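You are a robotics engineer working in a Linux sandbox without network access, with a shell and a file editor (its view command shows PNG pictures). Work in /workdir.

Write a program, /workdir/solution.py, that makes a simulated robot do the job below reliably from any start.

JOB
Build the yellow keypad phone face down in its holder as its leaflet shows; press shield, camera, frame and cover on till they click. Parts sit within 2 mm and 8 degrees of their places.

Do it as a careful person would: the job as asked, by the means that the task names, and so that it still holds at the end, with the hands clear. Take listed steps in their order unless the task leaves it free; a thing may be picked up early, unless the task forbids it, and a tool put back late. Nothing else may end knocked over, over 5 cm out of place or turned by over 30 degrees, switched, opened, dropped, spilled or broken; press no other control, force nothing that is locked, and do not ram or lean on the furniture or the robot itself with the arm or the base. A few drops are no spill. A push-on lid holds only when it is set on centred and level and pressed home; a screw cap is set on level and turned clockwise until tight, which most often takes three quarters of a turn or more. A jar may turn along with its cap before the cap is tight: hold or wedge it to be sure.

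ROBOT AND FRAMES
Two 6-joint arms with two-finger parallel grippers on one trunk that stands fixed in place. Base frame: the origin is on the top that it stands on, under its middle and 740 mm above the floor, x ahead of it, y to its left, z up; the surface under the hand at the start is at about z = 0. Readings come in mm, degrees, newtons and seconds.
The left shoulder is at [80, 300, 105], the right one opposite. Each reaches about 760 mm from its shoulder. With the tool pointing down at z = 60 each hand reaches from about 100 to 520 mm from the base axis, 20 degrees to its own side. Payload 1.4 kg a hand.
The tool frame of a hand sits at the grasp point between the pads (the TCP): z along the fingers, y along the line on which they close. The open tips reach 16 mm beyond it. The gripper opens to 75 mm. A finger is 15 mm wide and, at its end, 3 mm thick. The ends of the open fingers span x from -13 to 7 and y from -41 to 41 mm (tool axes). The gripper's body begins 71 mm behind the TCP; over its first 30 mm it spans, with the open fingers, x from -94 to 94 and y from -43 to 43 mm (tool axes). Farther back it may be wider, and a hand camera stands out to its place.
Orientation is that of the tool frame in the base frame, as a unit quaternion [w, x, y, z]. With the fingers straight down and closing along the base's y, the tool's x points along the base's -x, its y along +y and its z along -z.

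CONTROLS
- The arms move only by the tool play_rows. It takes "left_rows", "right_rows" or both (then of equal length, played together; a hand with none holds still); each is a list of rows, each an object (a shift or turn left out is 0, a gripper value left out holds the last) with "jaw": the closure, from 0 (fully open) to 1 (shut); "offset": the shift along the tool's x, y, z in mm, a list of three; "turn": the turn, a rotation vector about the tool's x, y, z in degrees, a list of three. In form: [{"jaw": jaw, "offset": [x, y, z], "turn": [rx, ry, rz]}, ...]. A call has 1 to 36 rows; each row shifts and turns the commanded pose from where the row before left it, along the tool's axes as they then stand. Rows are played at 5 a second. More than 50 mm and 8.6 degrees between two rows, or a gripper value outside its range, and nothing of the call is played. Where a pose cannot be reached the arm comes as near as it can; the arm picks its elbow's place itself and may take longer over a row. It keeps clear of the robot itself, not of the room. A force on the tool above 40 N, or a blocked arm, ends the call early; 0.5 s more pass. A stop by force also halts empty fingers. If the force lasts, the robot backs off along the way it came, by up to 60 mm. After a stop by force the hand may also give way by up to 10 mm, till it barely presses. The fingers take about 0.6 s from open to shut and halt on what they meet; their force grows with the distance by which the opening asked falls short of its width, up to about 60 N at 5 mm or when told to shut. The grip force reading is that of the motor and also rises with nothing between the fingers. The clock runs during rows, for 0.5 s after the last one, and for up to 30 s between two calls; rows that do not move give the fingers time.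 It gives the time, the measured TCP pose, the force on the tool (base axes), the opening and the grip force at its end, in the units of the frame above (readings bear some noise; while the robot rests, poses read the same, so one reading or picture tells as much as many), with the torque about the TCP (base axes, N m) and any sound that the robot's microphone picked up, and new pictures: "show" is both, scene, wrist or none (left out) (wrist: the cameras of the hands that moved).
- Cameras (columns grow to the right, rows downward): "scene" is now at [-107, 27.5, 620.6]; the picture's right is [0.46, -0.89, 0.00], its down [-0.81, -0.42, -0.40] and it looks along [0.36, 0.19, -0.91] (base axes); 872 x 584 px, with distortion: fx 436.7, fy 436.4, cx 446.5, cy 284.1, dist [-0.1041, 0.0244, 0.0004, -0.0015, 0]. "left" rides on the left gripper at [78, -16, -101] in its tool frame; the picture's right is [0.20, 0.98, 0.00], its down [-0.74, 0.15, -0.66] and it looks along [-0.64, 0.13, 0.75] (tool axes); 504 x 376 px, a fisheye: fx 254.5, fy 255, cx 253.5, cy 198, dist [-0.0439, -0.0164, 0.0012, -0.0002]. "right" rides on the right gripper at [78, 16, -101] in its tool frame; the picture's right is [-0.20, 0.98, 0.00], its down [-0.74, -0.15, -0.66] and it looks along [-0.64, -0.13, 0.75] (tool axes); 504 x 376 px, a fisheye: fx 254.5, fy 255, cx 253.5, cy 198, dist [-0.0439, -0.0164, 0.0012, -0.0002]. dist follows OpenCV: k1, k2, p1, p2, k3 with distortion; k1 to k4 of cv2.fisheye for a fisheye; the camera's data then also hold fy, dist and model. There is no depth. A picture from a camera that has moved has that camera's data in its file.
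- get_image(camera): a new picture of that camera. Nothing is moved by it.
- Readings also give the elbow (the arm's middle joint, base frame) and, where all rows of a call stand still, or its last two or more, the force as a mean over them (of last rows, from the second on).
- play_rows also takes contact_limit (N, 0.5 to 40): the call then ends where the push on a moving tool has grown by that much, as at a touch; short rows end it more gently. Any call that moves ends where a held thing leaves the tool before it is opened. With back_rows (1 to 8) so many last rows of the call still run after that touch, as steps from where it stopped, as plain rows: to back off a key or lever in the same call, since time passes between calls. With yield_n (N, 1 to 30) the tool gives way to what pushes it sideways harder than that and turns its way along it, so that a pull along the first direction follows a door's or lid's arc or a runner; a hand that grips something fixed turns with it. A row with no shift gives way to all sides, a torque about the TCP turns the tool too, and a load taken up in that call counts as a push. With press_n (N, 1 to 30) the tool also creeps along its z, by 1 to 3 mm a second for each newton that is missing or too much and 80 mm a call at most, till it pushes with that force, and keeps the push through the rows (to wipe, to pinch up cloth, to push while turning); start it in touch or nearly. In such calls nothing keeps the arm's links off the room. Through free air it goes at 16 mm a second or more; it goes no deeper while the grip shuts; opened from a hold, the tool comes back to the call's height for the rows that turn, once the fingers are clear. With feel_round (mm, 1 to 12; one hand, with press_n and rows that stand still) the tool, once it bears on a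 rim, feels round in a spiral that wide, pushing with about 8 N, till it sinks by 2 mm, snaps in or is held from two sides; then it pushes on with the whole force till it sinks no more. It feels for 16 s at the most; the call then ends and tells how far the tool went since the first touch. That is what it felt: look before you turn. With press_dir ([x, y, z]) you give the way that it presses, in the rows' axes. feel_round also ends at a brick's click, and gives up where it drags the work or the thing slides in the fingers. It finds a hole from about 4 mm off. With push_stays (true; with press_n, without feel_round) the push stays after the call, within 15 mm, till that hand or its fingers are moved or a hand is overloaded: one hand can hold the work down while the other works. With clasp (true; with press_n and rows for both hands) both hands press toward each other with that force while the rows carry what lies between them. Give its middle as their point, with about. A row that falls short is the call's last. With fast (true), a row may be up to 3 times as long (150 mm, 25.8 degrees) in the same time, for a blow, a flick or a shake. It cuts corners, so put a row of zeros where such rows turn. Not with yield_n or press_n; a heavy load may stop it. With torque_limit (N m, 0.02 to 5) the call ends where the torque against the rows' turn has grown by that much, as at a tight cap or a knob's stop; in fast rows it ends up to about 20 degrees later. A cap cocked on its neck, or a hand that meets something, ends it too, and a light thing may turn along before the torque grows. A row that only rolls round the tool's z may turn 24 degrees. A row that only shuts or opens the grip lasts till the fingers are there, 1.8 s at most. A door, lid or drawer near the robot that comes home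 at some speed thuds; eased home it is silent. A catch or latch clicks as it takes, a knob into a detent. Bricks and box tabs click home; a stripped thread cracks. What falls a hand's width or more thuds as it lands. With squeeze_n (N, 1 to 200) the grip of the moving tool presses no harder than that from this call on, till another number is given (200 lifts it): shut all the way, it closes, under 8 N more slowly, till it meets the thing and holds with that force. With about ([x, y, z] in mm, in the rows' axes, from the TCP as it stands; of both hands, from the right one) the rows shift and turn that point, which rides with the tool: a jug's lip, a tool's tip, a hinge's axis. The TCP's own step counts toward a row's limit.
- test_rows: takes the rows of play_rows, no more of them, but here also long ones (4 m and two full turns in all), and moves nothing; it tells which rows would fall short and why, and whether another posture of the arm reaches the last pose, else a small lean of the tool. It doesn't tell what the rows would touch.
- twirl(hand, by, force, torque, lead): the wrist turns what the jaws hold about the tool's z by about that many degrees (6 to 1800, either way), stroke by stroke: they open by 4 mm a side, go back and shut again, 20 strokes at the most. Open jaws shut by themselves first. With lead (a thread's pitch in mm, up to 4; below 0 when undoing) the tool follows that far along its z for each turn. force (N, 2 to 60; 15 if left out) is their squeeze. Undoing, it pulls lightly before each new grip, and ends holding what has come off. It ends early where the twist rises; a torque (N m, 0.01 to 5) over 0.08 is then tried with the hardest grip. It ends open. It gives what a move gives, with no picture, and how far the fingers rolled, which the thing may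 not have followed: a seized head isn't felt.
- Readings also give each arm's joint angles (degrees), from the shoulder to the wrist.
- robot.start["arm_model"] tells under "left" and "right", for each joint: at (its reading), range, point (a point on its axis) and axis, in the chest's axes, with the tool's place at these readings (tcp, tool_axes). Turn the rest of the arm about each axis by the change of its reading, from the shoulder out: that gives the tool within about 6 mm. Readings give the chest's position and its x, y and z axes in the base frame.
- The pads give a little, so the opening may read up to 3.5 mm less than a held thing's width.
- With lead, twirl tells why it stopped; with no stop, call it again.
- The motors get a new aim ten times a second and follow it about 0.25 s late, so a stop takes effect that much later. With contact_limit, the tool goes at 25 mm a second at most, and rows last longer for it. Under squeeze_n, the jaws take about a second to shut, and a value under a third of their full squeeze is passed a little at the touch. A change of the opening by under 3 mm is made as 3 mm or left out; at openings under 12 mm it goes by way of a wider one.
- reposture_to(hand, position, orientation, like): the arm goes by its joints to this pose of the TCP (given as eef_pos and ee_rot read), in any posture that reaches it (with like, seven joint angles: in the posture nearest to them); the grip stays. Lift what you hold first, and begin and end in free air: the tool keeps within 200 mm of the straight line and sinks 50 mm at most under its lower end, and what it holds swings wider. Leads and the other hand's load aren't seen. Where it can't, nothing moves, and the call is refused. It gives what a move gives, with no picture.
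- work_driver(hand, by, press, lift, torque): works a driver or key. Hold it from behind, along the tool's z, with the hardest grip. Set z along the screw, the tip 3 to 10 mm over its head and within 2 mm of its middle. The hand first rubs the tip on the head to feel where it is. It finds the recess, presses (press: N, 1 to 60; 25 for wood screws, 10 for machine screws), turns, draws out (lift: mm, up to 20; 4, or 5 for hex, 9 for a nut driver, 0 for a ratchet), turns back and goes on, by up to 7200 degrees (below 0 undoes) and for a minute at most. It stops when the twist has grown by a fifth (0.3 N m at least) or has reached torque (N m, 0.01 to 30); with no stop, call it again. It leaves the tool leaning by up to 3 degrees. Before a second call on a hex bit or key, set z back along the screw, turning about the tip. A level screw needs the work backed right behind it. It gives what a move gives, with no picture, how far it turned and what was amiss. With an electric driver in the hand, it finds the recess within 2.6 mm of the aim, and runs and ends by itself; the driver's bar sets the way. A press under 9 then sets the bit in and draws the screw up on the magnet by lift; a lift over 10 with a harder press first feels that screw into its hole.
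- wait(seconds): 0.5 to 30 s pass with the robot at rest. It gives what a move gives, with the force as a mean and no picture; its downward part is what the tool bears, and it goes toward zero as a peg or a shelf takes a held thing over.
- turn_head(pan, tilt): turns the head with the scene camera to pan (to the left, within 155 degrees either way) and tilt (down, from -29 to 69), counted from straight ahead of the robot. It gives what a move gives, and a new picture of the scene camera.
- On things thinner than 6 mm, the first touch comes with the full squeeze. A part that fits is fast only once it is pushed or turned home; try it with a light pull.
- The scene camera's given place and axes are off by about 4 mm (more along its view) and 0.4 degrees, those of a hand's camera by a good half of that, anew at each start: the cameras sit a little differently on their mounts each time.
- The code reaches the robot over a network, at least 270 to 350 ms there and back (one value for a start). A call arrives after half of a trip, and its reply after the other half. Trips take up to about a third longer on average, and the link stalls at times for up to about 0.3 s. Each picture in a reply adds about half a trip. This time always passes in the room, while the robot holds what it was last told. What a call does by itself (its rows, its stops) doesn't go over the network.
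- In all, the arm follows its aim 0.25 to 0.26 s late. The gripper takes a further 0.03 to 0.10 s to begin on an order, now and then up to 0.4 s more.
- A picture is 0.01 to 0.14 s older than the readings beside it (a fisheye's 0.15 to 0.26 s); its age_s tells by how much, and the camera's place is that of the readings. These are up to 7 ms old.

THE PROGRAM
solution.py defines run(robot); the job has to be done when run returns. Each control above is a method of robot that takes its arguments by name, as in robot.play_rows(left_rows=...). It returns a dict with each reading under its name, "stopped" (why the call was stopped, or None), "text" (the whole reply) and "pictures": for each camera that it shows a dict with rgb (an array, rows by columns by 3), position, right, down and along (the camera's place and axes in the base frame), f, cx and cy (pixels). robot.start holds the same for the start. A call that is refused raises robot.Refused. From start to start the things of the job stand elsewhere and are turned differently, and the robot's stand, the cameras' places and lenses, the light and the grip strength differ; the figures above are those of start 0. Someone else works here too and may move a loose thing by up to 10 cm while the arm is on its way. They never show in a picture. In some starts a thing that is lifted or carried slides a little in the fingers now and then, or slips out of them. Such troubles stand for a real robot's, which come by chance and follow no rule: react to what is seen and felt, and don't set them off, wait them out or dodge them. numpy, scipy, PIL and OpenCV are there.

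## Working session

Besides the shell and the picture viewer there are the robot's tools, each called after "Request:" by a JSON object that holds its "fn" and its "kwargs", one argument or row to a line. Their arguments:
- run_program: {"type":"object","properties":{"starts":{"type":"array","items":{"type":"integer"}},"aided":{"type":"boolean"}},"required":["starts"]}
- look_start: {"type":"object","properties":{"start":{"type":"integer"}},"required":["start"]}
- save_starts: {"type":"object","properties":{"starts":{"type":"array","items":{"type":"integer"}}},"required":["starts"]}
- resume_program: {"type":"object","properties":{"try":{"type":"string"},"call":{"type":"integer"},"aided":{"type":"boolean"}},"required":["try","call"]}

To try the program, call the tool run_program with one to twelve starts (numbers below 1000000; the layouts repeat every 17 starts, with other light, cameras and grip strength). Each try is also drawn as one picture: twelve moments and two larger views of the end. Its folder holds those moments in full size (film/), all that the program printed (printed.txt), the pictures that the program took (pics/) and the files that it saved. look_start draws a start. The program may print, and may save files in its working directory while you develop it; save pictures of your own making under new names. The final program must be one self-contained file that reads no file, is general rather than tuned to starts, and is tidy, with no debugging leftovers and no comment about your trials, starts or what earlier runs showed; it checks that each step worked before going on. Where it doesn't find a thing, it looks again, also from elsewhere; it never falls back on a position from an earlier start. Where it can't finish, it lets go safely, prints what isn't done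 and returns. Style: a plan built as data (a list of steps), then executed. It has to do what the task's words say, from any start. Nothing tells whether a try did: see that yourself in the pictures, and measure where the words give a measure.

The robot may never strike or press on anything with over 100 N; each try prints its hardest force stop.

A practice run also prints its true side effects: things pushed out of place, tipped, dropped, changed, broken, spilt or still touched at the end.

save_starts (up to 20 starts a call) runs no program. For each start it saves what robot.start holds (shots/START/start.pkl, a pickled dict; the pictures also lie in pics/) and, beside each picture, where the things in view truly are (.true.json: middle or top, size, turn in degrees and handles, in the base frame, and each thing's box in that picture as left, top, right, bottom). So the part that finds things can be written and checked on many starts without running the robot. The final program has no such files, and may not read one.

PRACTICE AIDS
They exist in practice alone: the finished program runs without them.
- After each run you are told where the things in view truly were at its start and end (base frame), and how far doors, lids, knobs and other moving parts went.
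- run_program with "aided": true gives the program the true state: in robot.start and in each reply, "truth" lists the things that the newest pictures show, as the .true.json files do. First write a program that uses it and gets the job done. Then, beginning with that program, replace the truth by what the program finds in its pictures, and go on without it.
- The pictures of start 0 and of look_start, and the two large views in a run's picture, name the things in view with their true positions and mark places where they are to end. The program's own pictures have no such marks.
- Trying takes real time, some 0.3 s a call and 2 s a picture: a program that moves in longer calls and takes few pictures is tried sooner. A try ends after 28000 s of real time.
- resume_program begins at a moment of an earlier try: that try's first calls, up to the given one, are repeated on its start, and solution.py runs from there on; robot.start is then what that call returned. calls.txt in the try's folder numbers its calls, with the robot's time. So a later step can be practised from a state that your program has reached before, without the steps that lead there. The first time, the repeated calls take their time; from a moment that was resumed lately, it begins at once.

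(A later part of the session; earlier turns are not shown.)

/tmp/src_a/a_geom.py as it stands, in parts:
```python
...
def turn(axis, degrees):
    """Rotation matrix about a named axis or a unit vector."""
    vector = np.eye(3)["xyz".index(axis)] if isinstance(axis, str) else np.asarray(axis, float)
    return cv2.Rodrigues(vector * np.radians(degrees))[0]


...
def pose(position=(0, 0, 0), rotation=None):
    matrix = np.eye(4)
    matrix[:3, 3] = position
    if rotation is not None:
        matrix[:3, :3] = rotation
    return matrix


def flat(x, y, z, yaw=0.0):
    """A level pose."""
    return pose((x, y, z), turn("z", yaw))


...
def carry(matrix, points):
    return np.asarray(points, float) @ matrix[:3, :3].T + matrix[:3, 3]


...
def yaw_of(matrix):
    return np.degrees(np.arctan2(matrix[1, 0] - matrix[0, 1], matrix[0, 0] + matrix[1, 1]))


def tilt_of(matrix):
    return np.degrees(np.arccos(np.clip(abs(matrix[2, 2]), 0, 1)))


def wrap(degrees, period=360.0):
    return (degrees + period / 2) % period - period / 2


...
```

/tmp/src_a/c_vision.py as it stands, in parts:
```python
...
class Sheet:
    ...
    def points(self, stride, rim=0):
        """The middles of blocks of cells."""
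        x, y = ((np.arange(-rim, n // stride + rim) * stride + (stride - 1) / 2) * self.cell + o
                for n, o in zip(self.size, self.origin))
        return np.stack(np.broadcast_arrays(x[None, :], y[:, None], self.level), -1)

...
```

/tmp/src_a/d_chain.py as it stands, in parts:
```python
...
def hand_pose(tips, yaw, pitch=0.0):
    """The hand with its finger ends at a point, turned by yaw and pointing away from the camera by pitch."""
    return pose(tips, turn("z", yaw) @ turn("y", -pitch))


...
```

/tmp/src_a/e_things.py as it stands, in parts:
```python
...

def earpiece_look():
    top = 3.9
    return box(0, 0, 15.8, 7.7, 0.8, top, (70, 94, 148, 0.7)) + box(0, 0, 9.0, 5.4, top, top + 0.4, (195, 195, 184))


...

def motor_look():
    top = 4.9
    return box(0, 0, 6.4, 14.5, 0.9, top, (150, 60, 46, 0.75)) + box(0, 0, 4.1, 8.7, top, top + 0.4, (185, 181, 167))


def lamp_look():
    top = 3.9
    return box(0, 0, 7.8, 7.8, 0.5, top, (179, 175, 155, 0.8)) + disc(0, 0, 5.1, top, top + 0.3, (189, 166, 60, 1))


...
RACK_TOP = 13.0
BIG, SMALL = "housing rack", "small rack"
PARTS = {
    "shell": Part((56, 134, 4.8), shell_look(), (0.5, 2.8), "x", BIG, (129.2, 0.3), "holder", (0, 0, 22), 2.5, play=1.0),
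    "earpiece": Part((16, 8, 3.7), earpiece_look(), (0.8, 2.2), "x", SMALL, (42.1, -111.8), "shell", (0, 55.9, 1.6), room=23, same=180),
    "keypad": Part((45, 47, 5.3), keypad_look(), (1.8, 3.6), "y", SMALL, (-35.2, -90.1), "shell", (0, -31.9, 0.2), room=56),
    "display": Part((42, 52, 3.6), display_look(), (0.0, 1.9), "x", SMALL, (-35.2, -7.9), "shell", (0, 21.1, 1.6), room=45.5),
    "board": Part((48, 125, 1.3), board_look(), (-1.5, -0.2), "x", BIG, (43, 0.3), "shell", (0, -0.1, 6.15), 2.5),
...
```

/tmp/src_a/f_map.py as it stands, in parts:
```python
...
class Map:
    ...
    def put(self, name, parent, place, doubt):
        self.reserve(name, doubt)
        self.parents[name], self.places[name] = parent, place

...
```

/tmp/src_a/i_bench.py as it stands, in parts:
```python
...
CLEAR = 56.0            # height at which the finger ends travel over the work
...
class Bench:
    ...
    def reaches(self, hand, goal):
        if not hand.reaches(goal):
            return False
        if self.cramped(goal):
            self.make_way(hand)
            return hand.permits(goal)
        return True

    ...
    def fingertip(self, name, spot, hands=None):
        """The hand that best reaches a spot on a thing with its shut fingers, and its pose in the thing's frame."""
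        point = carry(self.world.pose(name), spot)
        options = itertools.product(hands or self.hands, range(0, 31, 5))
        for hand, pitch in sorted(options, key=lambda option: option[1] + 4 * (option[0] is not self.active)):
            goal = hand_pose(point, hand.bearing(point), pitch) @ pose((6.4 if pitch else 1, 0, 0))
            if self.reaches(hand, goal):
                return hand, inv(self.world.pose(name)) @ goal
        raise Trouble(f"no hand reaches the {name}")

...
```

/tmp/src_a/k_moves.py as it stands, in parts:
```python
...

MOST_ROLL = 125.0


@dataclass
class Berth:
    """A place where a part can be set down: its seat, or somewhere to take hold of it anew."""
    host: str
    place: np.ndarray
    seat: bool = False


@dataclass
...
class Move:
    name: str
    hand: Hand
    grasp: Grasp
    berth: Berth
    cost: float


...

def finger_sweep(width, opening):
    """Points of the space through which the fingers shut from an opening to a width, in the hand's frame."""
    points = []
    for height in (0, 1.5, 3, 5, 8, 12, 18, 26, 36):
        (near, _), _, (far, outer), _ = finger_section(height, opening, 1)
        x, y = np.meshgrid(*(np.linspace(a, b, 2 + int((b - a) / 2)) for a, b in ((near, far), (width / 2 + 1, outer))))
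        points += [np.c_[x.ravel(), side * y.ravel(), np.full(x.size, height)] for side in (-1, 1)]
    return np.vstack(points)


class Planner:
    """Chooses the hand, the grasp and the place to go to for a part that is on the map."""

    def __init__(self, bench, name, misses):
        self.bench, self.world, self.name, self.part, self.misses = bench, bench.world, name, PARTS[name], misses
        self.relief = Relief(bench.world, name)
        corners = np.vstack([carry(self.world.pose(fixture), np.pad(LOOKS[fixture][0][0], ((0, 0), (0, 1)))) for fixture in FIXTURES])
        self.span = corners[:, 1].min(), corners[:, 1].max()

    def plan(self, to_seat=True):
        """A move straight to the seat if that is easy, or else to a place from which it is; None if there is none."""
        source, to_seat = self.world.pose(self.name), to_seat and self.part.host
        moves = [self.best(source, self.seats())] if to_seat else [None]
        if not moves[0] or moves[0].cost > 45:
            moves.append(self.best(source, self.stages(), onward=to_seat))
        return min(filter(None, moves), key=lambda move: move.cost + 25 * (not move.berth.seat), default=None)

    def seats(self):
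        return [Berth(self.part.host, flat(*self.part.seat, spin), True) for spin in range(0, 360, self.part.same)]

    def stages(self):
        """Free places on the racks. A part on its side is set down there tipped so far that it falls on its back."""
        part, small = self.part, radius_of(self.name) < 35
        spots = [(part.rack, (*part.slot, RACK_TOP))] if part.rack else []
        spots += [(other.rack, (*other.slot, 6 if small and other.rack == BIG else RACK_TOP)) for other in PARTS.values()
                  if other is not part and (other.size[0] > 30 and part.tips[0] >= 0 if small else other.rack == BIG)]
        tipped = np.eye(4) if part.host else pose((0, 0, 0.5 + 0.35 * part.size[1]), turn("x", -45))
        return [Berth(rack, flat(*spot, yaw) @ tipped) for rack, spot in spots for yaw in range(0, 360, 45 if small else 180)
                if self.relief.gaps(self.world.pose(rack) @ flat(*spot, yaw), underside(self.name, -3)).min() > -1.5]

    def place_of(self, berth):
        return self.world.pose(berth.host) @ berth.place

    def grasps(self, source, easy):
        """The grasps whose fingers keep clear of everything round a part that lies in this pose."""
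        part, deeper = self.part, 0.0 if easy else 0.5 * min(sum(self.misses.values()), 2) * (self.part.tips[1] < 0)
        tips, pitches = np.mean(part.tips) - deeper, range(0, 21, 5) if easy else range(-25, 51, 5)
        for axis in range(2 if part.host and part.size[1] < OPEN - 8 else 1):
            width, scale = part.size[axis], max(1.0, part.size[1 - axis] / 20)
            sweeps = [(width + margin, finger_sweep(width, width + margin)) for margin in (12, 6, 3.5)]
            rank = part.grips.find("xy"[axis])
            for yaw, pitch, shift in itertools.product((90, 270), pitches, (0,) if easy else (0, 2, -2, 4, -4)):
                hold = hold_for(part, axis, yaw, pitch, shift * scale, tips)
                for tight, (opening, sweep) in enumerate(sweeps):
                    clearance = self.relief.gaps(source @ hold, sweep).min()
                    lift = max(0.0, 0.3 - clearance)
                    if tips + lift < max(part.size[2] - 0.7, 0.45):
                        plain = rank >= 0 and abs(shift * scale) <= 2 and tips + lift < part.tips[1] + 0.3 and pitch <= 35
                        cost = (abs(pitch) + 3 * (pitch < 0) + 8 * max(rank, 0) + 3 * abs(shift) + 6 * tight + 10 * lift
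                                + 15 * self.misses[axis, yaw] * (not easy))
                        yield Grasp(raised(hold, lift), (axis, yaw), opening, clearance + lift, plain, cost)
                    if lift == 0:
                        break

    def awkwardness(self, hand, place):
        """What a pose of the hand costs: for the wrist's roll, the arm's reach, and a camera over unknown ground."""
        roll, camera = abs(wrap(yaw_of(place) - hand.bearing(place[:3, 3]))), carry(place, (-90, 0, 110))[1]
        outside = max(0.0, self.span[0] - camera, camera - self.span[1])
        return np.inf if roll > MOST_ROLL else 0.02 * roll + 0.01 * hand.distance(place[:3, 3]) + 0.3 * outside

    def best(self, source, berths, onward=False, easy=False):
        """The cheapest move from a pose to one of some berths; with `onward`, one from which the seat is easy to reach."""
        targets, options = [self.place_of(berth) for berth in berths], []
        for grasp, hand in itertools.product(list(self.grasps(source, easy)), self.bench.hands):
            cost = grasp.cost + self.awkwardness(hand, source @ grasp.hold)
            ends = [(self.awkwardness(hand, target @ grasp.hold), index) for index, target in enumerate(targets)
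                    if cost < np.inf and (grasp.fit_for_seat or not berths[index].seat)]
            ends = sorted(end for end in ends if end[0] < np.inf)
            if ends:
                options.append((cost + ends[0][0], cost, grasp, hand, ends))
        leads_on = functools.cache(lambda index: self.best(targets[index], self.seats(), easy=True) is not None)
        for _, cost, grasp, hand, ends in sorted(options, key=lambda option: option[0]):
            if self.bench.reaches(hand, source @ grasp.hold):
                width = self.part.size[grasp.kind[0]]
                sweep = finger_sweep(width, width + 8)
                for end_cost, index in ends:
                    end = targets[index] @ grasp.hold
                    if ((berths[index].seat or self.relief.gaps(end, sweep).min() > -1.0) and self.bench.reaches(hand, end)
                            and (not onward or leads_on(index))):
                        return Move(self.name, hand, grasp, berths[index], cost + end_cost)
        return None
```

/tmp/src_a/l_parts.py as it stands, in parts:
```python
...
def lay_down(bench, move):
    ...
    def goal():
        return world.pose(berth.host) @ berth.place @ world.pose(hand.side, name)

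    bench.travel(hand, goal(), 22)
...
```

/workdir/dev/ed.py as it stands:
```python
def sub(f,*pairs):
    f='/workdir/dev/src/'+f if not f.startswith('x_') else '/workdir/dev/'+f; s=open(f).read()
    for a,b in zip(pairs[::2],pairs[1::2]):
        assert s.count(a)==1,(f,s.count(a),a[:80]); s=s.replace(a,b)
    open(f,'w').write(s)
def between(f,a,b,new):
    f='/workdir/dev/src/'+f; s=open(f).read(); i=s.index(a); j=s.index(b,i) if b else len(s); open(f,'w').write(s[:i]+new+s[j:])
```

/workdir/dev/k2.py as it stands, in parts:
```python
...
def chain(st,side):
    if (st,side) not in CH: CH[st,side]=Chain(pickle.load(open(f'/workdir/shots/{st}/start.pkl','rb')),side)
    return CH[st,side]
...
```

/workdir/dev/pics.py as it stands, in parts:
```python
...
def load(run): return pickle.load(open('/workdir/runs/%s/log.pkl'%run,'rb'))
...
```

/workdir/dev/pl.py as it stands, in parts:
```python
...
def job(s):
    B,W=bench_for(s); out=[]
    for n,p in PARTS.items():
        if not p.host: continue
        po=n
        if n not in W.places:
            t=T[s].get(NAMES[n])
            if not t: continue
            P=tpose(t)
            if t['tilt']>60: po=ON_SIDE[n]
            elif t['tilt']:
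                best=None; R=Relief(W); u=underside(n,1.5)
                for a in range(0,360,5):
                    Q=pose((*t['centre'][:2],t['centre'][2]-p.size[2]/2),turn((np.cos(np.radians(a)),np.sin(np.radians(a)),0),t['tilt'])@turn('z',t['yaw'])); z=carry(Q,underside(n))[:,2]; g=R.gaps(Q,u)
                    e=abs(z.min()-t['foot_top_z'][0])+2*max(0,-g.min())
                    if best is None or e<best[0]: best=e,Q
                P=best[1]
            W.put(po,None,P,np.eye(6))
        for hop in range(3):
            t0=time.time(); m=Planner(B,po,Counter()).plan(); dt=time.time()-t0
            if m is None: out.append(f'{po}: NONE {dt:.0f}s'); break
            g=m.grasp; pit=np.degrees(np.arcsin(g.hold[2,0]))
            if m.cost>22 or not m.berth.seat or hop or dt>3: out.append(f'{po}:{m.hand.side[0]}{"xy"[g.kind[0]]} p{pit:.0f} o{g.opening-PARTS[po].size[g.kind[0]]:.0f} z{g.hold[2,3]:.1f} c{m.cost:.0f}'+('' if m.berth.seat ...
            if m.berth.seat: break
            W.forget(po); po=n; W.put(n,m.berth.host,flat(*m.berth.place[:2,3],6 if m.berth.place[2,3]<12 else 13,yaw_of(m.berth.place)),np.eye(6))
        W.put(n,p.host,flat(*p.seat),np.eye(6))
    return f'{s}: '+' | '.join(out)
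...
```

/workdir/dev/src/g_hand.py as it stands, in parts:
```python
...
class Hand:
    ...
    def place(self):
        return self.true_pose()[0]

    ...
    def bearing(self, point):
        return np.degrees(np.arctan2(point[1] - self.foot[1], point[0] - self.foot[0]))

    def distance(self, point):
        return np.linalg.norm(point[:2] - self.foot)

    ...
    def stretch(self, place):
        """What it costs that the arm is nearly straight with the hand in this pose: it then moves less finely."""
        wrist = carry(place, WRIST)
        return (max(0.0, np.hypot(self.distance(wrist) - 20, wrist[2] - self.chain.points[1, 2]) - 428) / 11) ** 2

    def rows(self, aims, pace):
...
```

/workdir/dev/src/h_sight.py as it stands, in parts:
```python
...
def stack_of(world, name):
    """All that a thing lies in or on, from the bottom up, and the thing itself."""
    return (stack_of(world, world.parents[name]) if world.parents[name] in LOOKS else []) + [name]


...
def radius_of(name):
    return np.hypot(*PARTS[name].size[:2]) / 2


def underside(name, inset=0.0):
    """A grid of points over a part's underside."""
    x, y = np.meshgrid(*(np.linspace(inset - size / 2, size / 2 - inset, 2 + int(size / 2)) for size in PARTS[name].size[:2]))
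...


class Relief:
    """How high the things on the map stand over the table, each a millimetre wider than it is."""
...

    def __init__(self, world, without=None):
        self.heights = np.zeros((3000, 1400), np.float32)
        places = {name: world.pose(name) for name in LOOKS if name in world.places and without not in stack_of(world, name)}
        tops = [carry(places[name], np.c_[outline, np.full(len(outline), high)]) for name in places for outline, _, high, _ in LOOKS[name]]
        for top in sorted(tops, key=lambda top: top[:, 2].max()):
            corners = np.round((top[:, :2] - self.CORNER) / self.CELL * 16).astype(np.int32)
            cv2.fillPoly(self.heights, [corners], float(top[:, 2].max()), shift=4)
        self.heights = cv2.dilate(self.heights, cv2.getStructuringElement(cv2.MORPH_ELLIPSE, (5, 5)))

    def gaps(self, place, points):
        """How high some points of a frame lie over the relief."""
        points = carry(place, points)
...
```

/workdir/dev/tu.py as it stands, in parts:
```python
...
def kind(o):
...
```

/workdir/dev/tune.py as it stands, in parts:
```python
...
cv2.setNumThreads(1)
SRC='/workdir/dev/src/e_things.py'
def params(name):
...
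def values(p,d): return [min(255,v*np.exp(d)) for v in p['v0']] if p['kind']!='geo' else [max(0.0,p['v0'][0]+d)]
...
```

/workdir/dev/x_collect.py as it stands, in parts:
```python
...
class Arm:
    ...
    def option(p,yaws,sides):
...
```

```bash
cd /workdir/dev; python - <<'E'
from ed import *
sub('h_sight.py',
'''    def __init__(self, world, without=None):
''','''    def __init__(self, world, *without):
''',
'if name in world.places and without not in stack_of(world, name)}','if name in world.places and not {*without} & {*stack_of(world, name)}}')
sub('k_moves.py',
'MOST_ROLL = 125.0\n','''MOST_ROLL = 125.0
EASY = 45.0         # the cost up to which a move is not worth bettering
BODY = np.array([(x, y, 89.0) for x in (-94, -70, 94) for y in np.linspace(-35, 35, 5)])    # of the gripper, in the hand's frame
''',
'''    berth: Berth
    cost: float
''','''    berth: Berth
    cost: float = 0.0
''',
'''    def __init__(self, bench, name, misses):
        self.bench, self.world, self.name, self.part, self.misses = bench, bench.world, name, PARTS[name], misses
        self.relief = Relief(bench.world, name)
''','''    def __init__(self, bench, name, misses=None, without=None):
        self.bench, self.world, self.name, self.part, self.misses = bench, bench.world, name, PARTS[name], misses or Counter()
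        self.relief = Relief(bench.world, name, without)
''',
'moves[0].cost > 45','moves[0].cost > EASY',
'''    def seats(self):''','''    def clearing(self, move):
        """A move that takes away a neighbour which makes this move hard or rules it out, or None."""
        here = self.world.pose(self.name)[:3, 3]
        for name in PARTS:
            if name != self.name and self.world.parents.get(name, "holder") in (None, BIG, SMALL):
                if np.linalg.norm(self.world.pose(name)[:3, 3] - here) < radius_of(name) + radius_of(self.name) + 12:
                    freed, planner = Planner(self.bench, self.name, self.misses, name).plan(), Planner(self.bench, name)
                    if freed and (move is None or freed.cost < move.cost - 25):
                        berths = [berth for berth in planner.stages() if np.linalg.norm(self.place_of(berth)[:3, 3] - here) > 45]
                        return planner.best(self.world.pose(name), berths, onward=PARTS[name].host)
        return None

    def seats(self):''',
'''        """Free places on the racks. A part on its side is set down there tipped so far that it falls on its back."""
''','''        """Free places on the racks."""
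''',
'''        tipped = np.eye(4) if part.host else pose((0, 0, 0.5 + 0.35 * part.size[1]), turn("x", -45))
        return [Berth(rack, flat(*spot, yaw) @ tipped) for''','''        return [Berth(rack, flat(*spot, yaw)) for''',
'range(-25, 51, 5)','range(-35, 61, 5)',
'''        """What a pose of the hand costs: for the wrist's roll, the arm's reach, and a camera over unknown ground."""
        roll, camera = abs(wrap(yaw_of(place) - hand.bearing(place[:3, 3]))), carry(place, (-90, 0, 110))[1]
        outside = max(0.0, self.span[0] - camera, camera - self.span[1])
        return np.inf if roll > MOST_ROLL else 0.02 * roll + 0.01 * hand.distance(place[:3, 3]) + 0.3 * outside
''','''        """What a pose of the hand costs: for the wrist's roll, the arm's reach, and a camera over unknown ground."""
        roll, (_, y, z) = abs(wrap(yaw_of(place) - hand.bearing(place[:3, 3]))), carry(place, (-90, 0, 100))
        if roll > MOST_ROLL or self.relief.gaps(place, BODY).min() < 3:
            return np.inf
        outside = max(0.0, self.span[0] - y, y - self.span[1]) * np.interp(z, (60, 100), (0.7, 0.3))
        return 0.02 * roll + 0.01 * hand.distance(place[:3, 3]) + hand.stretch(place) + outside
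''',
'''            ends = [(self.awkwardness(hand, target @ grasp.hold), index) for index, target in enumerate(targets)
                    if cost < np.inf and (grasp.fit_for_seat or not berths[index].seat)]
''','''            if cost == np.inf or berths and berths[0].seat and not grasp.fit_for_seat:
                continue
            hold = grasp.hold if berths and berths[0].seat else landing(self.name, grasp.hold) @ grasp.hold
            ends = [(self.awkwardness(hand, target @ hold), index, target @ hold) for index, target in enumerate(targets)]
''',
'''            ends = sorted(end for end in ends if end[0] < np.inf)
''','''            ends = sorted((end for end in ends if end[0] < np.inf), key=lambda end: end[0])
''',
'''                for end_cost, index in ends:
                    end = targets[index] @ grasp.hold
''','''                for end_cost, index, end in ends:
''',
'''def finger_sweep(''','''def landing(name, hold):
    """How a held part leans as it is set down on a rack: so far that the hand need not, or that it falls on its back."""
    pitch = np.degrees(np.arcsin(hold[2, 0]))
    lean = turn(hold[:3, 1], pitch - np.clip(pitch, -5, 30)) if PARTS[name].host else turn("x", -45)
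    return pose((0, 0, -(underside(name) @ lean.T)[:, 2].min()), lean)


def finger_sweep(''')
sub('l_parts.py',
'''        return world.pose(berth.host) @ berth.place @ world.pose(hand.side, name)
''','''        return world.pose(berth.host) @ berth.place @ landing(name, move.grasp.hold) @ world.pose(hand.side, name)
''')
sub('i_bench.py',
'''        options = itertools.product(hands or self.hands, range(0, 31, 5))
        for hand, pitch in sorted(options, key=lambda option: option[1] + 4 * (option[0] is not self.active)):
            goal = hand_pose(point, hand.bearing(point), pitch) @ pose((6.4 if pitch else 1, 0, 0))
            if self.reaches(hand, goal):
''','''        options = [(hand, hand_pose(point, hand.bearing(point), pitch) @ pose((6.4 if pitch else 1, 0, 0)))
                   for hand in hands or self.hands for pitch in range(0, 31, 5)]
        costs = [tilt_of(goal) + hand.stretch(goal) + 4 * (hand is not self.active) for hand, goal in options]
        for hand, goal in (options[index] for index in np.argsort(costs)):
            if self.reaches(hand, goal):
''')
E
python - <<'E'
import re
s=open('/workdir/dev/pl.py').read()
s=s.replace("t0=time.time(); m=Planner(B,po,Counter()).plan(); dt=time.time()-t0\n","""t0=time.time(); pl=Planner(B,po,Counter()); m=pl.plan()
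            if m is None or m.cost>EASY:
                c=pl.clearing(m)
                if c:
                    out.append(f'{po}: {m and round(m.cost)} CLEAR {c.name} c{c.cost:.0f} ->{c.berth.host[0]}{c.berth.place[:2,3].round()}'); W.put(c.name,c.berth.host,c.berth.place,np.eye(6)); m=Planner(B,po).plan()
            dt=time.time()-t0
""").replace("m.cost>22","m.cost>30")
open('/workdir/dev/pl.py','w').write(s)
E
sleep 45; grep -v BAD ins3.log | cut -c1-150;  grep BAD ins3.log | cut -c1-150; pgrep -af ins2
```

```text
shell 14 mean [ 0.07 -0.27  0.2  -0.17 -0.12 -0.08] sd [0.24 0.23 0.23 0.12 0.2  0.11] max z 0.63 max xy 0.59 [0.86 0.76]
earpiece 13 mean [-0.02 -0.23  0.35  0.52  0.16  0.13] sd [0.18 0.29 0.13 3.51 0.78 0.55] max z 0.68 max xy 0.65 [0.94 0.83]
keypad 13 mean [ 0.02 -0.11 -0.01 -0.01 -0.31 -0.03] sd [0.18 0.15 0.05 0.23 0.43 0.15] max z 0.09 max xy 0.29 [0.96 0.93]
display 13 mean [ 0.12 -0.14  0.07  0.03 -0.13  0.04] sd [0.15 0.23 0.26 0.22 0.24 0.18] max z 0.35 max xy 0.49 [0.91 0.77]
board 8 mean [-0.05  0.22 -0.11 -0.5  -0.2   0.09] sd [0.13 0.4  0.23 0.32 0.28 0.19] max z 0.34 max xy 0.98 [0.88 0.65]
camera 14 mean [ 0.04 -0.27 -0.04 -1.19 -1.73 -0.05] sd [0.22 0.4  0.73 5.16 2.36 2.17] max z 1.33 max xy 0.77 [0.88 0.54]
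shield 11 mean [-0.07 -0.12 -0.29 -0.18  0.15  0.09] sd [0.2  0.28 0.54 0.52 0.75 0.52] max z 0.39 max xy 0.45 [0.95 0.88]
motor 25 mean [0.11 0.06 0.36 0.34 0.43 0.11] sd [0.28 0.31 0.14 0.5  1.35 0.45] max z 0.76 max xy 0.58 [0.95 0.85]
lamp 17 mean [ 0.11 -0.08  0.63  0.33 -0.48 -0.26] sd [0.2  0.34 0.13 1.08 1.65 0.75] max z 0.85 max xy 0.63 [0.96 0.79]
sim 4 mean [ 0.15 -0.02  0.06  0.77  0.51  0.38] sd [0.08 0.13 0.1  1.35 0.68 0.74] max z 0.15 max xy 0.28 [0.94 0.74]
speaker 2 mean [ 0.05  0.04  0.2  -0.7  -0.05  1.62] sd [0.05 0.34 0.15 0.13 0.67 0.17] max z 0.35 max xy 0.38 [0.95 0.78]
frame 8 mean [-0.19  0.24 -0.19 -0.05 -0.11 -0.18] sd [0.34 0.34 0.47 0.28 0.41 0.17] max z 0.84 max xy 0.99 [0.89 0.55]
battery 4 mean [ 0.01  0.14 -0.06 -0.47 -0.49  0.02] sd [0.15 0.14 0.17 0.06 0.45 0.18] max z 0.17 max xy 0.27 [0.89 0.64]
cover 8 mean [-0.14  0.18 -0.44 -0.    0.02 -0.27] sd [0.62 0.41 0.72 0.17 0.56 0.4 ] max z 0.95 max xy 1.13 [0.91 0.8 ]
     BAD 017_start7 65 [ 0.25 -0.64  0.84 -4.25  2.29 -6.17] [0.85 0.69] [[24.0, 30.0], -98.0, 18]
     BAD 020_start8 108 [-0.    1.05  1.25  5.24  0.3   1.46] [0.95 0.84] [[24.0, 30.0], -89.0, 17]
     BAD 020_start8 120 [ 0.07  1.04  1.23  5.38 -0.88  1.04] [0.95 0.84] [[24.0, 30.0], -89.0, 17]
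     BAD 020_start1 99 [-0.55  0.15  0.83  0.01  1.13 -0.2 ] [0.96 0.94] [[22.0, 29.0], -90.0, 2]
     BAD 017_start7 138 [ 0.1   0.21  0.47  0.22 -0.24 -0.05] [0.89 0.67] [[28.0, 33.0], -90.0, 1]
     BAD 017_start7 224 [ 3.21 -1.07  0.47 -0.15 -3.88  0.27] [0.96 0.81] [[29.0, 35.0], -90.0, 5]
     BAD 017_start7 239 [ 3.55 -0.64 -0.39  0.65 -3.83  0.6 ] [0.96 0.9 ] [[29.0, 35.0], -90.0, 5]
     BAD 017_start11 283 [ 0.19 -0.29  0.81  1.79 -1.41 -0.49] [0.96 0.88] [[29.0, 35.0], -90.0, 10]
     BAD 017_start7 259 [ 0.21 -1.36  1.   -2.77  1.66  2.08] [0.95 0.83] [[29.0, 36.0], -89.0, 7]
     BAD 020_start1 385 [-0.23  1.72  1.65  5.02  1.06 -0.83] [0.93 0.82] [[29.0, 38.0], -89.0, 18]
     BAD 020_start1 646 [-0.3   1.52  1.69  5.79  1.79 -1.72] [0.94 0.83] [[29.0, 38.0], -89.0, 18]
     BAD 020_start14 300 [ 0.29 -1.39  1.06 -5.32  0.1   3.41] [0.94 0.85] [[29.0, 36.0], -86.0, 7]
     BAD 020_start14 341 [ 0.34 -0.5   0.85 -4.23 -0.8   1.67] [0.95 0.86] [[29.0, 35.0], -88.0, 5]
     BAD 020_start14 588 [ 0.02 -0.18  0.81 -3.39  1.59  1.83] [0.96 0.87] [[29.0, 35.0], -88.0, 5]
     BAD 020_start1 898 [-0.9   0.86  1.73  2.73  2.19 -9.68] [0.93 0.81] [[29.0, 36.0], 170.0, 15]
     BAD 020_start1 1048 [ 0.53  0.82  1.62  1.55 -1.56  9.85] [0.93 0.81] [[29.0, 35.0], -172.0, 16]
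     BAD 017_start0 376 [-1.82  0.34  0.36  0.07  3.94 -0.99] [0.91 0.7 ] [[29.0, 36.0], -90.0, 5]
     BAD 017_start11 364 [ 1.02 -0.01  0.61 -1.19 -3.07  0.82] [0.95 0.76] [[29.0, 36.0], -90.0, 5]
```

```bash
cd /workdir/dev; time python pl.py
```

```text
0: motor:lx p25 o12 z4.3 c37 | lamp:rx p25 o12 z4.0 c49 ->s[-35. -90.] | lamp:lx p0 o12 z1.2 c9 | sim:lx p35 o12 z2.4 c62 | speaker:ly p35 o12 z4.9 c47
1: earpiece:rx p-20 o12 z3.1 c28 ->s[-35.  -8.] | earpiece:rx p10 o12 z2.6 c23 | display:lx p30 o6 z4.9 c57 | lamp:rx p0 o12 z1.2 c18 ->s[-35. -90.] | lamp:rx p15 o12 z2.9 c26
2: display:ry p60 o12 z6.5 c72 ->s[-35. -90.] 3s | display:lx p0 o12 z0.9 c7 | motor:lx p20 o12 z3.8 c31 | sim:lx p35 o12 z2.4 c55 | speaker:ly p30 o12 z4.4 c44
3: board:rx p25 o12 z1.9 c38 | frame:lx p0 o12 z1.6 c8 ->h[-43.   0.] | frame:lx p0 o12 z1.6 c8 ->h[-43.   0.] | frame:lx p0 o12 z1.6 c8 ->h[-43.   0.] | cover:lx p0 o12 z2.5 c7 ->h[-129.    0.] | cover:lx p0 o12 z2.5 c7 ->h[-129.    0.] | cover:lx p0 o12 z2.5 c7 ->h[-129.    0.]
4: earpiece:rx p0 o12 z1.5 c34 | display:rx p-30 o12 z3.2 c37 ->s[-35. -90.] | display:lx p20 o12 z3.1 c35 | lamp:rx p30 o12 z4.4 c42
5: lamp:rx p-20 o12 z2.8 c38 | frame:lx p25 o12 z4.4 c39 | cover:lx p25 o12 z5.2 c40
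6: display:rx p-15 o12 z2.1 c31 | board:rx p30 o12 z2.3 c44 | frame:lx p5 o12 z2.2 c14 ->h[-43.   0.] | frame:lx p5 o12 z2.2 c14 ->h[-43.   0.] | frame:lx p5 o12 z2.2 c14 ->h[-43.   0.] | cover:lx p0 o12 z2.5 c8 ->h[-129.    0.] | cover:lx p0 o12 z2.5 c8 ->h[-129.    0.] | cover:lx p0 o12 z2.5 c8 ->h[-129.    0.]
7: shield:ly p30 o12 z4.1 c45 | lamp:rx p25 o12 z4.0 c36
8: display:rx p0 o12 z0.9 c7 ->h[129.   0.] | display:rx p0 o12 z0.9 c7 ->h[129.   0.] | display:rx p0 o12 z0.9 c7 ->h[129.   0.] | lamp:rx p20 o12 z3.4 c31 | frame:rx p25 o12 z4.4 c43 | cover:lx p0 o12 z2.5 c6 ->h[-43.   0.] | cover:rx p25 o12 z5.2 c43
9: earpiece:rx p-15 o12 z2.7 c23 ->s[-35.  -8.] | earpiece:rx p10 o12 z2.6 c23 | shield:ry p30 o12 z4.1 c43
10: display:ly p-35 o12 z3.6 c49 ->h[129.   0.] | display:lx p0 o12 z0.9 c8 | motor:lx p20 o12 z3.8 c35 | sim:lx p35 o12 z2.4 c59 | speaker:ly p30 o12 z4.4 c45
11: display:ry p25 o12 z3.7 c37 ->s[-35. -90.] | display:rx p5 o12 z1.5 c17
12: frame:lx p0 o12 z1.6 c6 ->h[-43.   0.] | frame:lx p0 o12 z1.6 c6 ->h[-43.   0.] | frame:lx p0 o12 z1.6 c6 ->h[-43.   0.] | cover:lx p0 o12 z2.5 c4 ->h[-129.    0.] | cover:lx p0 o12 z2.5 c4 ->h[-129.    0.] | cover:lx p0 o12 z2.5 c4 ->h[-129.    0.]
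13: shield:rx p0 o12 z0.9 c18 ->s[ 42. -76.] | shield:ly p0 o12 z0.9 c9 | sim:ly p20 o12 z0.9 c36
14: display:rx p25 o12 z3.7 c39 | lamp on its side:rx p0 o12 z6.3 c38 ->s[-35. -90.] | lamp:rx p0 o12 z1.2 c9 | frame:lx p0 o12 z1.6 c5 ->h[-43.   0.] | frame:lx p0 o12 z1.6 c5 ->h[-43.   0.] | frame:lx p0 o12 z1.6 c5 ->h[-43.   0.] | cover:lx p0 o12 z2.5 c4 ->h[-129.    0.] | cover:lx p0 o12 z2.5 c4 ->h[-129.    0.] | cover:lx p0 o12 z2.5 c4 ->h[-129.    0.]
15: display:ry p-10 o12 z1.7 c18 ->s[-35. -90.] | display:rx p0 o12 z0.9 c9 | frame:lx p0 o12 z1.6 c7 ->h[-43.   0.] | frame:lx p0 o12 z1.6 c7 ->h[-43.   0.] | frame:lx p0 o12 z1.6 c7 ->h[-43.   0.] | cover:lx p0 o12 z2.5 c5 ->h[-129.    0.] | cover:lx p0 o12 z2.5 c5 ->h[-129.    0.] | cover:lx p0 o12 z2.5 c5 ->h[-129.    0.]
16: display:ry p0 o12 z0.9 c8 ->s[-35. -90.] | display:rx p5 o12 z1.5 c16
real	0m22.510s
user	0m42.160s
sys	0m0.402s
```

```bash
cd /workdir/dev; python - <<'E'
from ed import *
between('k_moves.py','    def plan(self','    def place_of(','''    def plan(self, to_seat=True):
        """A move straight to the seat if that is easy, or else to a place from which it is; None if there is none."""
        source = self.world.pose(self.name)
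        direct = self.best(source, self.seats()) if to_seat and self.part.host else None
        if direct and direct.cost < EASY:
            return direct
        return min(filter(None, (direct, self.best(source, self.stages()))), key=lambda move: move.cost, default=None)

    def clearing(self, move):
        """A move that takes away a neighbour which makes this move hard or rules it out, or None."""
        here = self.world.pose(self.name)[:3, 3]
        for name in PARTS:
            if name != self.name and self.world.parents.get(name, "holder") in (None, BIG, SMALL):
                if np.linalg.norm(self.world.pose(name)[:3, 3] - here) < radius_of(name) + radius_of(self.name) + 12:
                    freed, planner = Planner(self.bench, self.name, self.misses, name).plan(), Planner(self.bench, name)
                    if freed and (move is None or freed.cost < move.cost - 25):
                        berths = [berth for berth in planner.stages() if np.linalg.norm(self.place_of(berth)[:3, 3] - here) > 45]
                        return planner.best(self.world.pose(name), berths)
        return None

    def seats(self):
        return [Berth(self.part.host, flat(*self.part.seat, spin), True) for spin in range(0, 360, self.part.same)]

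    def stages(self):
        """Free places on the racks, each with the cost of going on from there to the seat."""
        part, small, berths = self.part, radius_of(self.name) < 35, []
        for other in PARTS.values():
            if other.rack == BIG or other.rack and small and (other is part or min(np.subtract(other.size, part.size)[:2]) > -4 + 14 * (part.tips[0] >= 0)):
                spot = (*other.slot, 6 if small and other.rack == BIG else RACK_TOP)
                berths += [Berth(other.rack, flat(*spot, yaw)) for yaw in range(0, 360, 45 if small and other.size[0] > 30 else 180)]
        berths = [berth for berth in berths if self.relief.gaps(self.place_of(berth), underside(self.name, -3)).min() > -1.5]
        for berth in berths if part.host else []:
            onward = self.best(self.place_of(berth), self.seats(), easy=True)
            berth.cost = HOP + (onward.cost if onward else 200)
        return berths

''')
between('k_moves.py','    def best(self','','''    def best(self, source, berths, easy=False):
        """The cheapest move from a pose to one of some berths. With `easy`, only the plainest grasps are tried."""
        targets, seat, options = [self.place_of(berth) for berth in berths], any(berth.seat for berth in berths), []
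        for grasp, hand in itertools.product(list(self.grasps(source, easy)), self.bench.hands):
            cost = grasp.cost + self.awkwardness(hand, source @ grasp.hold)
            if cost < np.inf and (grasp.fit_for_seat or not seat):
                hold = grasp.hold if seat else landing(self.name, grasp.hold) @ grasp.hold
                options += [(cost + berth.cost, grasp, hand, berth, target @ hold) for berth, target in zip(berths, targets)]
        best, reaches = None, {}
        for cost, grasp, hand, berth, end in sorted(options, key=lambda option: option[0]):
            if best and cost >= best.cost:
                break
            move, key = Move(self.name, hand, grasp, berth, cost + self.awkwardness(hand, end)), (id(grasp), hand)
            if move.cost < (best.cost if best else np.inf) and reaches.get(key, True):
                width, reaches[key] = self.part.size[grasp.kind[0]], key in reaches or self.bench.reaches(hand, source @ grasp.hold)
                if (reaches[key] and (seat or self.relief.gaps(end, finger_sweep(width, width + 8)).min() > -1.0)
                        and self.bench.reaches(hand, end)):
                    best = move
        return best
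''')
sub('k_moves.py','EASY = 45.0         # the cost up to which a move is not worth bettering\n','''EASY = 30.0         # the cost up to which a move is not worth bettering
HOP = 12.0          # the cost of setting a part down on its way
''','''    seat: bool = False
''','''    seat: bool = False
    cost: float = 0.0
''','range(0, 21, 5) if easy','range(0, 26, 5) if easy','def finger_sweep(','@functools.cache\ndef finger_sweep(')
E
sed -i 's/m.cost>EASY/m.cost>60/' pl.py; time python pl.py
```

```text
0: motor:lx p25 o12 z4.3 c37 | lamp:rx p25 o12 z4.0 c70 ->s[-35. -90.] 3s | lamp:lx p0 o12 z1.2 c7 | sim:lx p35 o12 z2.4 c62 | speaker:ry p-10 o12 z2.0 c46 ->s[-35. -90.] | speaker:ly p0 o12 z1.2 c7
1: earpiece:rx p-20 o12 z3.1 c63 ->s[-35.  -8.] 2s | earpiece:rx p10 o12 z2.6 c23 | display:lx p30 o6 z4.9 c57 | lamp:rx p0 o12 z1.2 c52 2s
2: display:ry p60 o12 z6.5 c92 ->s[-35.  -8.] 3s | display:lx p0 o12 z0.9 c8 | motor:lx p20 o12 z3.8 c31 | sim:lx p35 o12 z2.4 c55 | speaker:ly p30 o12 z4.4 c44
3: board:rx p25 o12 z1.9 c38 | frame:lx p15 o12 z3.3 c56 ->h[129.   0.] | frame:rx p5 o12 z2.2 c18 | cover:lx p15 o12 z4.2 c56 ->h[129.   0.] | cover:rx p5 o12 z3.1 c18
4: earpiece:rx p0 o12 z1.5 c34 | display:ry p-30 o12 z3.2 c66 ->s[-35.  -8.] | display:rx p5 o12 z1.5 c16 | lamp:rx p30 o12 z4.4 c42
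5: lamp:rx p-20 o12 z2.8 c38 2s | frame:lx p0 o12 z1.6 c28 ->h[129.   0.] | frame:rx p0 o12 z1.6 c10 | cover:lx p0 o12 z2.5 c28 ->h[129.   0.] | cover:rx p0 o12 z2.5 c10
6: display:rx p-15 o12 z2.1 c31 | board:rx p30 o12 z2.3 c44 | frame:lx p35 o12 z5.3 c63 | cover:lx p35 o12 z6.2 c64
7: shield:ly p30 o12 z4.1 c45 | lamp:rx p25 o12 z4.0 c36 2s
8: display:ry p0 o12 z0.9 c29 ->s[-35.  -8.] | display:rx p0 o12 z0.9 c8 | lamp:rx p20 o12 z3.4 c31 2s | frame:lx p0 o12 z1.6 c29 ->h[129.   0.] | frame:rx p0 o12 z1.6 c8 | cover:lx p0 o12 z2.5 c28 ->h[129.   0.] | cover:rx p0 o12 z2.5 c8
9: earpiece:rx p-15 o12 z2.7 c58 ->s[-35.  -8.] | earpiece:rx p10 o12 z2.6 c23 | shield:ry p30 o12 z4.1 c43
10: display:ly p-35 o12 z3.6 c69 ->h[129.   0.] | display:lx p0 o12 z0.9 c8 | motor:lx p20 o12 z3.8 c35 | sim:lx p35 o12 z2.4 c59 | speaker:ly p30 o12 z4.4 c45
11: display:rx p0 o12 z0.9 c65
12: frame:lx p0 o12 z1.6 c28 ->h[129.   0.] | frame:rx p0 o12 z1.6 c8 | cover:lx p0 o12 z2.5 c28 ->h[129.   0.] | cover:rx p0 o12 z2.5 c8
13: shield:rx p0 o12 z0.9 c38 ->s[-35. -90.] | shield:ly p0 o12 z0.9 c8 | sim:ly p20 o12 z0.9 c36
14: display:ly p0 o12 z0.9 c32 ->h[129.   0.] | display:rx p0 o12 z0.9 c9 | lamp on its side:rx p0 o12 z6.3 c38 ->s[-35. -90.] | lamp:rx p0 o12 z1.2 c9 | frame:lx p0 o12 z1.6 c28 ->h[129.   0.] | frame:rx p0 o12 z1.6 c9 | cover:lx p0 o12 z2.5 c27 ->h[129.   0.] | cover:rx p0 o12 z2.5 c9
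15: display:ry p-10 o12 z1.7 c39 ->s[-35.  -8.] | display:rx p0 o12 z0.9 c8 | frame:lx p0 o12 z1.6 c29 ->h[129.   0.] | frame:rx p0 o12 z1.6 c8 | cover:lx p0 o12 z2.5 c28 ->h[129.   0.] | cover:rx p0 o12 z2.5 c8
16: display:ry p0 o12 z0.9 c37 ->s[-35.  -8.] | display:rx p5 o12 z1.5 c17
real	0m34.701s
user	1m7.732s
sys	0m0.396s
```

```bash
cd /workdir/dev; python - <<'E'
from ed import *
sub('g_hand.py','''        return (max(0.0, np.hypot(self.distance(wrist) - 20, wrist[2] - self.chain.points[1, 2]) - 428) / 11) ** 2
''','''        span = np.hypot(self.distance(wrist) - 20, wrist[2] - self.chain.points[1, 2])
        return np.interp(span, (428, 445, 465, 483, 497, 516), (0, 3, 13, 32, 70, 200))
''')
# looks: tops of small parts
sub('e_things.py','''def earpiece_look():
    top = 3.9''','''def earpiece_look():
    top = 4.2''','''def motor_look():
    top = 4.9''','''def motor_look():
    top = 5.25''','''def lamp_look():
    top = 3.9''','''def lamp_look():
    top = 4.4''')
E
grep -n "top = " src/e_things.py | head -20; python - <<'E'
import pickle,numpy as np
np.set_printoptions(linewidth=200,suppress=True,precision=2)
R=pickle.load(open('/workdir/dev/db/insres.pkl','rb'))
for r in R:
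    if r[2] in('board','earpiece','camera','frame','cover'): print(r[2],r[0],r[1],r[3],r[5][1:])
E
```

```text
39:    grey, deck, rim, top = (74, 76, 74, 0.8), (61, 63, 59, 0.55), 4.9, 9.1
56:    top = 7.3
64:    rubber, dark, top = (211, 208, 198, 0.5), (30, 30, 26), 5.8
72:    top = 4.1
78:    top = 4.5
86:    ink, top = (172, 207, 166), 5.5
94:    outline, top = np.array([(25, 15), (-25, 15), (-25, -15), (19.3, -15), (25, -9.4)]) / 2, 1.4
99:    top = 4.2
104:    top = 4.3
109:    top = 5.25
114:    top = 4.4
119:    top, ring_top = 4.5, 5.4
151:    top = max(high for _, _, high, _ in look)
earpiece 017_start0 61 [-0.18 -0.45  0.16 -4.83 -1.4  -0.71] [[24.0, 27.0], -91.0, 0]
board 017_start0 130 [-0.04 -0.21  0.34 -0.4   0.29 -0.04] [[28.0, 31.0], -90.0, 0]
camera 017_start0 171 [ 0.46  0.7   1.33  8.17 -4.68  0.14] [[30.0, 34.0], -90.0, 0]
camera 017_start0 183 [ 0.   -0.06 -0.73  0.79 -1.41  0.47] [[29.0, 33.0], -90.0, 0]
frame 017_start0 399 [-0.06  0.07  0.84 -0.04  0.49 -0.02] [[27.0, 37.0], -90.0, 0]
frame 017_start0 422 [ 0.   -0.09 -0.01 -0.03  0.08 -0.21] [[26.0, 35.0], -90.0, 0]
cover 017_start0 459 [-1.13  0.74  0.95 -0.19  0.35 -1.11] [[32.0, 40.0], -90.0, 0]
cover 017_start0 472 [ 0.2  -0.15 -0.02 -0.32  0.42 -0.74] [[31.0, 38.0], -90.0, 0]
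earpiece 017_start11 83 [-0.05  0.06  0.4   2.26 -0.1  -0.46] [[24.0, 27.0], -90.0, 0]
board 017_start11 152 [ 0.16  0.53 -0.35 -0.41 -0.38  0.02] [[28.0, 31.0], -90.0, 0]
camera 017_start11 211 [ 0.24 -0.77  0.31 -8.21 -5.86 -3.37] [[30.0, 34.0], -90.0, 0]
camera 017_start11 221 [-0.15 -0.72 -1.24 -8.2  -0.62  3.37] [[29.0, 33.0], -90.0, 0]
frame 017_start11 394 [-0.33  0.6  -0.3  -0.4   0.23 -0.07] [[27.0, 37.0], -90.0, 0]
frame 017_start11 418 [-0.01  0.21 -0.73 -0.18 -0.84  0.03] [[26.0, 35.0], -90.0, 0]
cover 017_start11 465 [-0.47 -0.27  0.07  0.03  0.19 -0.13] [[32.0, 40.0], -90.0, 0]
cover 017_start11 478 [ 1.07  0.73 -1.14  0.21 -0.38  0.07] [[31.0, 38.0], -90.0, 0]
earpiece 017_start3 67 [ 0.03 -0.1   0.47 -0.01  1.4   0.76] [[24.0, 27.0], -90.0, 0]
board 017_start3 158 [-0.16  0.42 -0.28 -0.94 -0.25  0.17] [[28.0, 31.0], -90.0, 0]
camera 017_start3 174 [ 0.31 -0.11  0.56  4.45 -4.43  2.6 ] [[30.0, 34.0], -90.0, 0]
camera 017_start3 186 [ 0.12 -0.17 -0.83 -1.27 -1.96  0.6 ] [[29.0, 33.0], -90.0, 0]
frame 017_start3 332 [-0.99  0.97 -0.26  0.62  0.1  -0.53] [[27.0, 37.0], -90.0, 0]
frame 017_start3 355 [-0.28  0.01 -0.73 -0.21 -0.59 -0.28] [[26.0, 35.0], -90.0, 0]
cover 017_start3 398 [-0.65  0.54 -0.22  0.1   0.21  0.08] [[32.0, 40.0], -91.0, 0]
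cover 017_start3 410 [-0.27 -0.06 -1.08 -0.09 -1.04 -0.01] [[31.0, 38.0], -91.0, 0]
earpiece 017_start7 65 [ 0.25 -0.64  0.84 -4.25  2.29 -6.17] [[24.0, 30.0], -98.0, 18]
board 017_start7 138 [ 0.1   0.21  0.47  0.22 -0.24 -0.05] [[28.0, 33.0], -90.0, 1]
camera 017_start7 161 [-0.1   0.12  0.59  3.57  3.65 -0.97] [[30.0, 34.0], -90.0, 0]
camera 017_start7 171 [-0.08 -0.49 -1.09 -7.81 -3.23 -1.08] [[29.0, 33.0], -90.0, 0]
earpiece 017_start9 68 [-0.   -0.44  0.39  0.07  0.84  0.76] [[24.0, 27.0], -89.0, 0]
board 017_start9 145 [-0.16  0.98  0.11 -1.13  0.07  0.55] [[28.0, 31.0], -90.0, 0]
camera 017_start9 164 [ 0.   -0.7   0.25 -6.34 -0.96  1.31] [[30.0, 34.0], -90.0, 0]
camera 017_start9 175 [-0.27 -0.68 -0.81 -5.03  0.8   1.06] [[29.0, 33.0], -93.0, 0]
frame 017_start9 338 [ 0.13  0.16 -0.05 -0.19 -0.11 -0.09] [[27.0, 37.0], -90.0, 0]
frame 017_start9 366 [ 0.04 -0.04 -0.31  0.   -0.27 -0.29] [[26.0, 35.0], -90.0, 0]
cover 017_start9 414 [-0.05 -0.29 -0.93  0.21  0.83 -0.27] [[32.0, 40.0], -90.0, 0]
cover 017_start9 426 [ 0.16  0.16 -1.18  0.04 -0.44 -0.09] [[31.0, 38.0], -90.0, 0]
earpiece 020_start0 68 [-0.1  -0.17  0.2  -1.41  0.6   0.51] [[24.0, 27.0], -90.0, 0]
earpiece 020_start0 159 [-0.15 -0.32  0.46  2.76 -0.3   0.9 ] [[24.0, 27.0], -90.0, 0]
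board 020_start0 189 [-0.14 -0.3   0.07 -0.28 -0.28  0.01] [[28.0, 31.0], -90.0, 0]
camera 020_start0 210 [ 0.25 -0.01  0.29  3.09 -2.11  3.1 ] [[30.0, 34.0], -90.0, 0]
earpiece 020_start1 74 [ 0.31  0.35  0.28  3.18 -0.55 -0.36] [[24.0, 27.0], -90.0, 0]
earpiece 020_start1 139 [-0.05  0.26  0.31  7.38  0.75 -0.03] [[24.0, 27.0], -90.0, 0]
board 020_start1 165 [ 0.18  0.31 -0.18 -0.32 -0.01 -0.07] [[28.0, 31.0], -90.0, 0]
camera 020_start1 191 [-0.35 -0.04  0.18  2.13  0.46 -2.32] [[30.0, 34.0], -90.0, 0]
earpiece 020_start14 74 [ 0.23 -0.36  0.32 -1.46  0.66 -0.15] [[24.0, 27.0], -90.0, 0]
earpiece 020_start14 141 [ 0.25 -0.57  0.68  1.71  0.85 -0.18] [[24.0, 27.0], -90.0, 0]
board 020_start14 183 [-0.12  0.01 -0.23 -0.16 -0.68  0.  ] [[28.0, 31.0], -90.0, 0]
camera 020_start14 201 [ 0.12 -0.28  0.35  1.71 -2.45 -3.07] [[30.0, 34.0], -90.0, 0]
earpiece 020_start2 100 [-0.32 -0.65  0.21 -6.88 -0.28 -0.21] [[24.0, 27.0], -90.0, 0]
earpiece 020_start8 108 [-0.    1.05  1.25  5.24  0.3   1.46] [[24.0, 30.0], -89.0, 17]
earpiece 020_start8 120 [ 0.07  1.04  1.23  5.38 -0.88  1.04] [[24.0, 30.0], -89.0, 17]
earpiece 020_start8 159 [-0.13 -0.25  0.37  1.59 -0.92 -0.14] [[24.0, 27.0], -90.0, 0]
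earpiece 020_start8 219 [-0.11 -0.3   0.33  2.46  0.53  1.02] [[24.0, 27.0], -90.0, 0]
board 020_start8 235 [-0.13  0.01 -0.34 -0.32 -0.36  0.05] [[28.0, 31.0], -90.0, 0]
camera 020_start8 257 [-0.03 -0.52  0.24 -3.67 -1.48 -2.52] [[30.0, 34.0], -90.0, 0]
```

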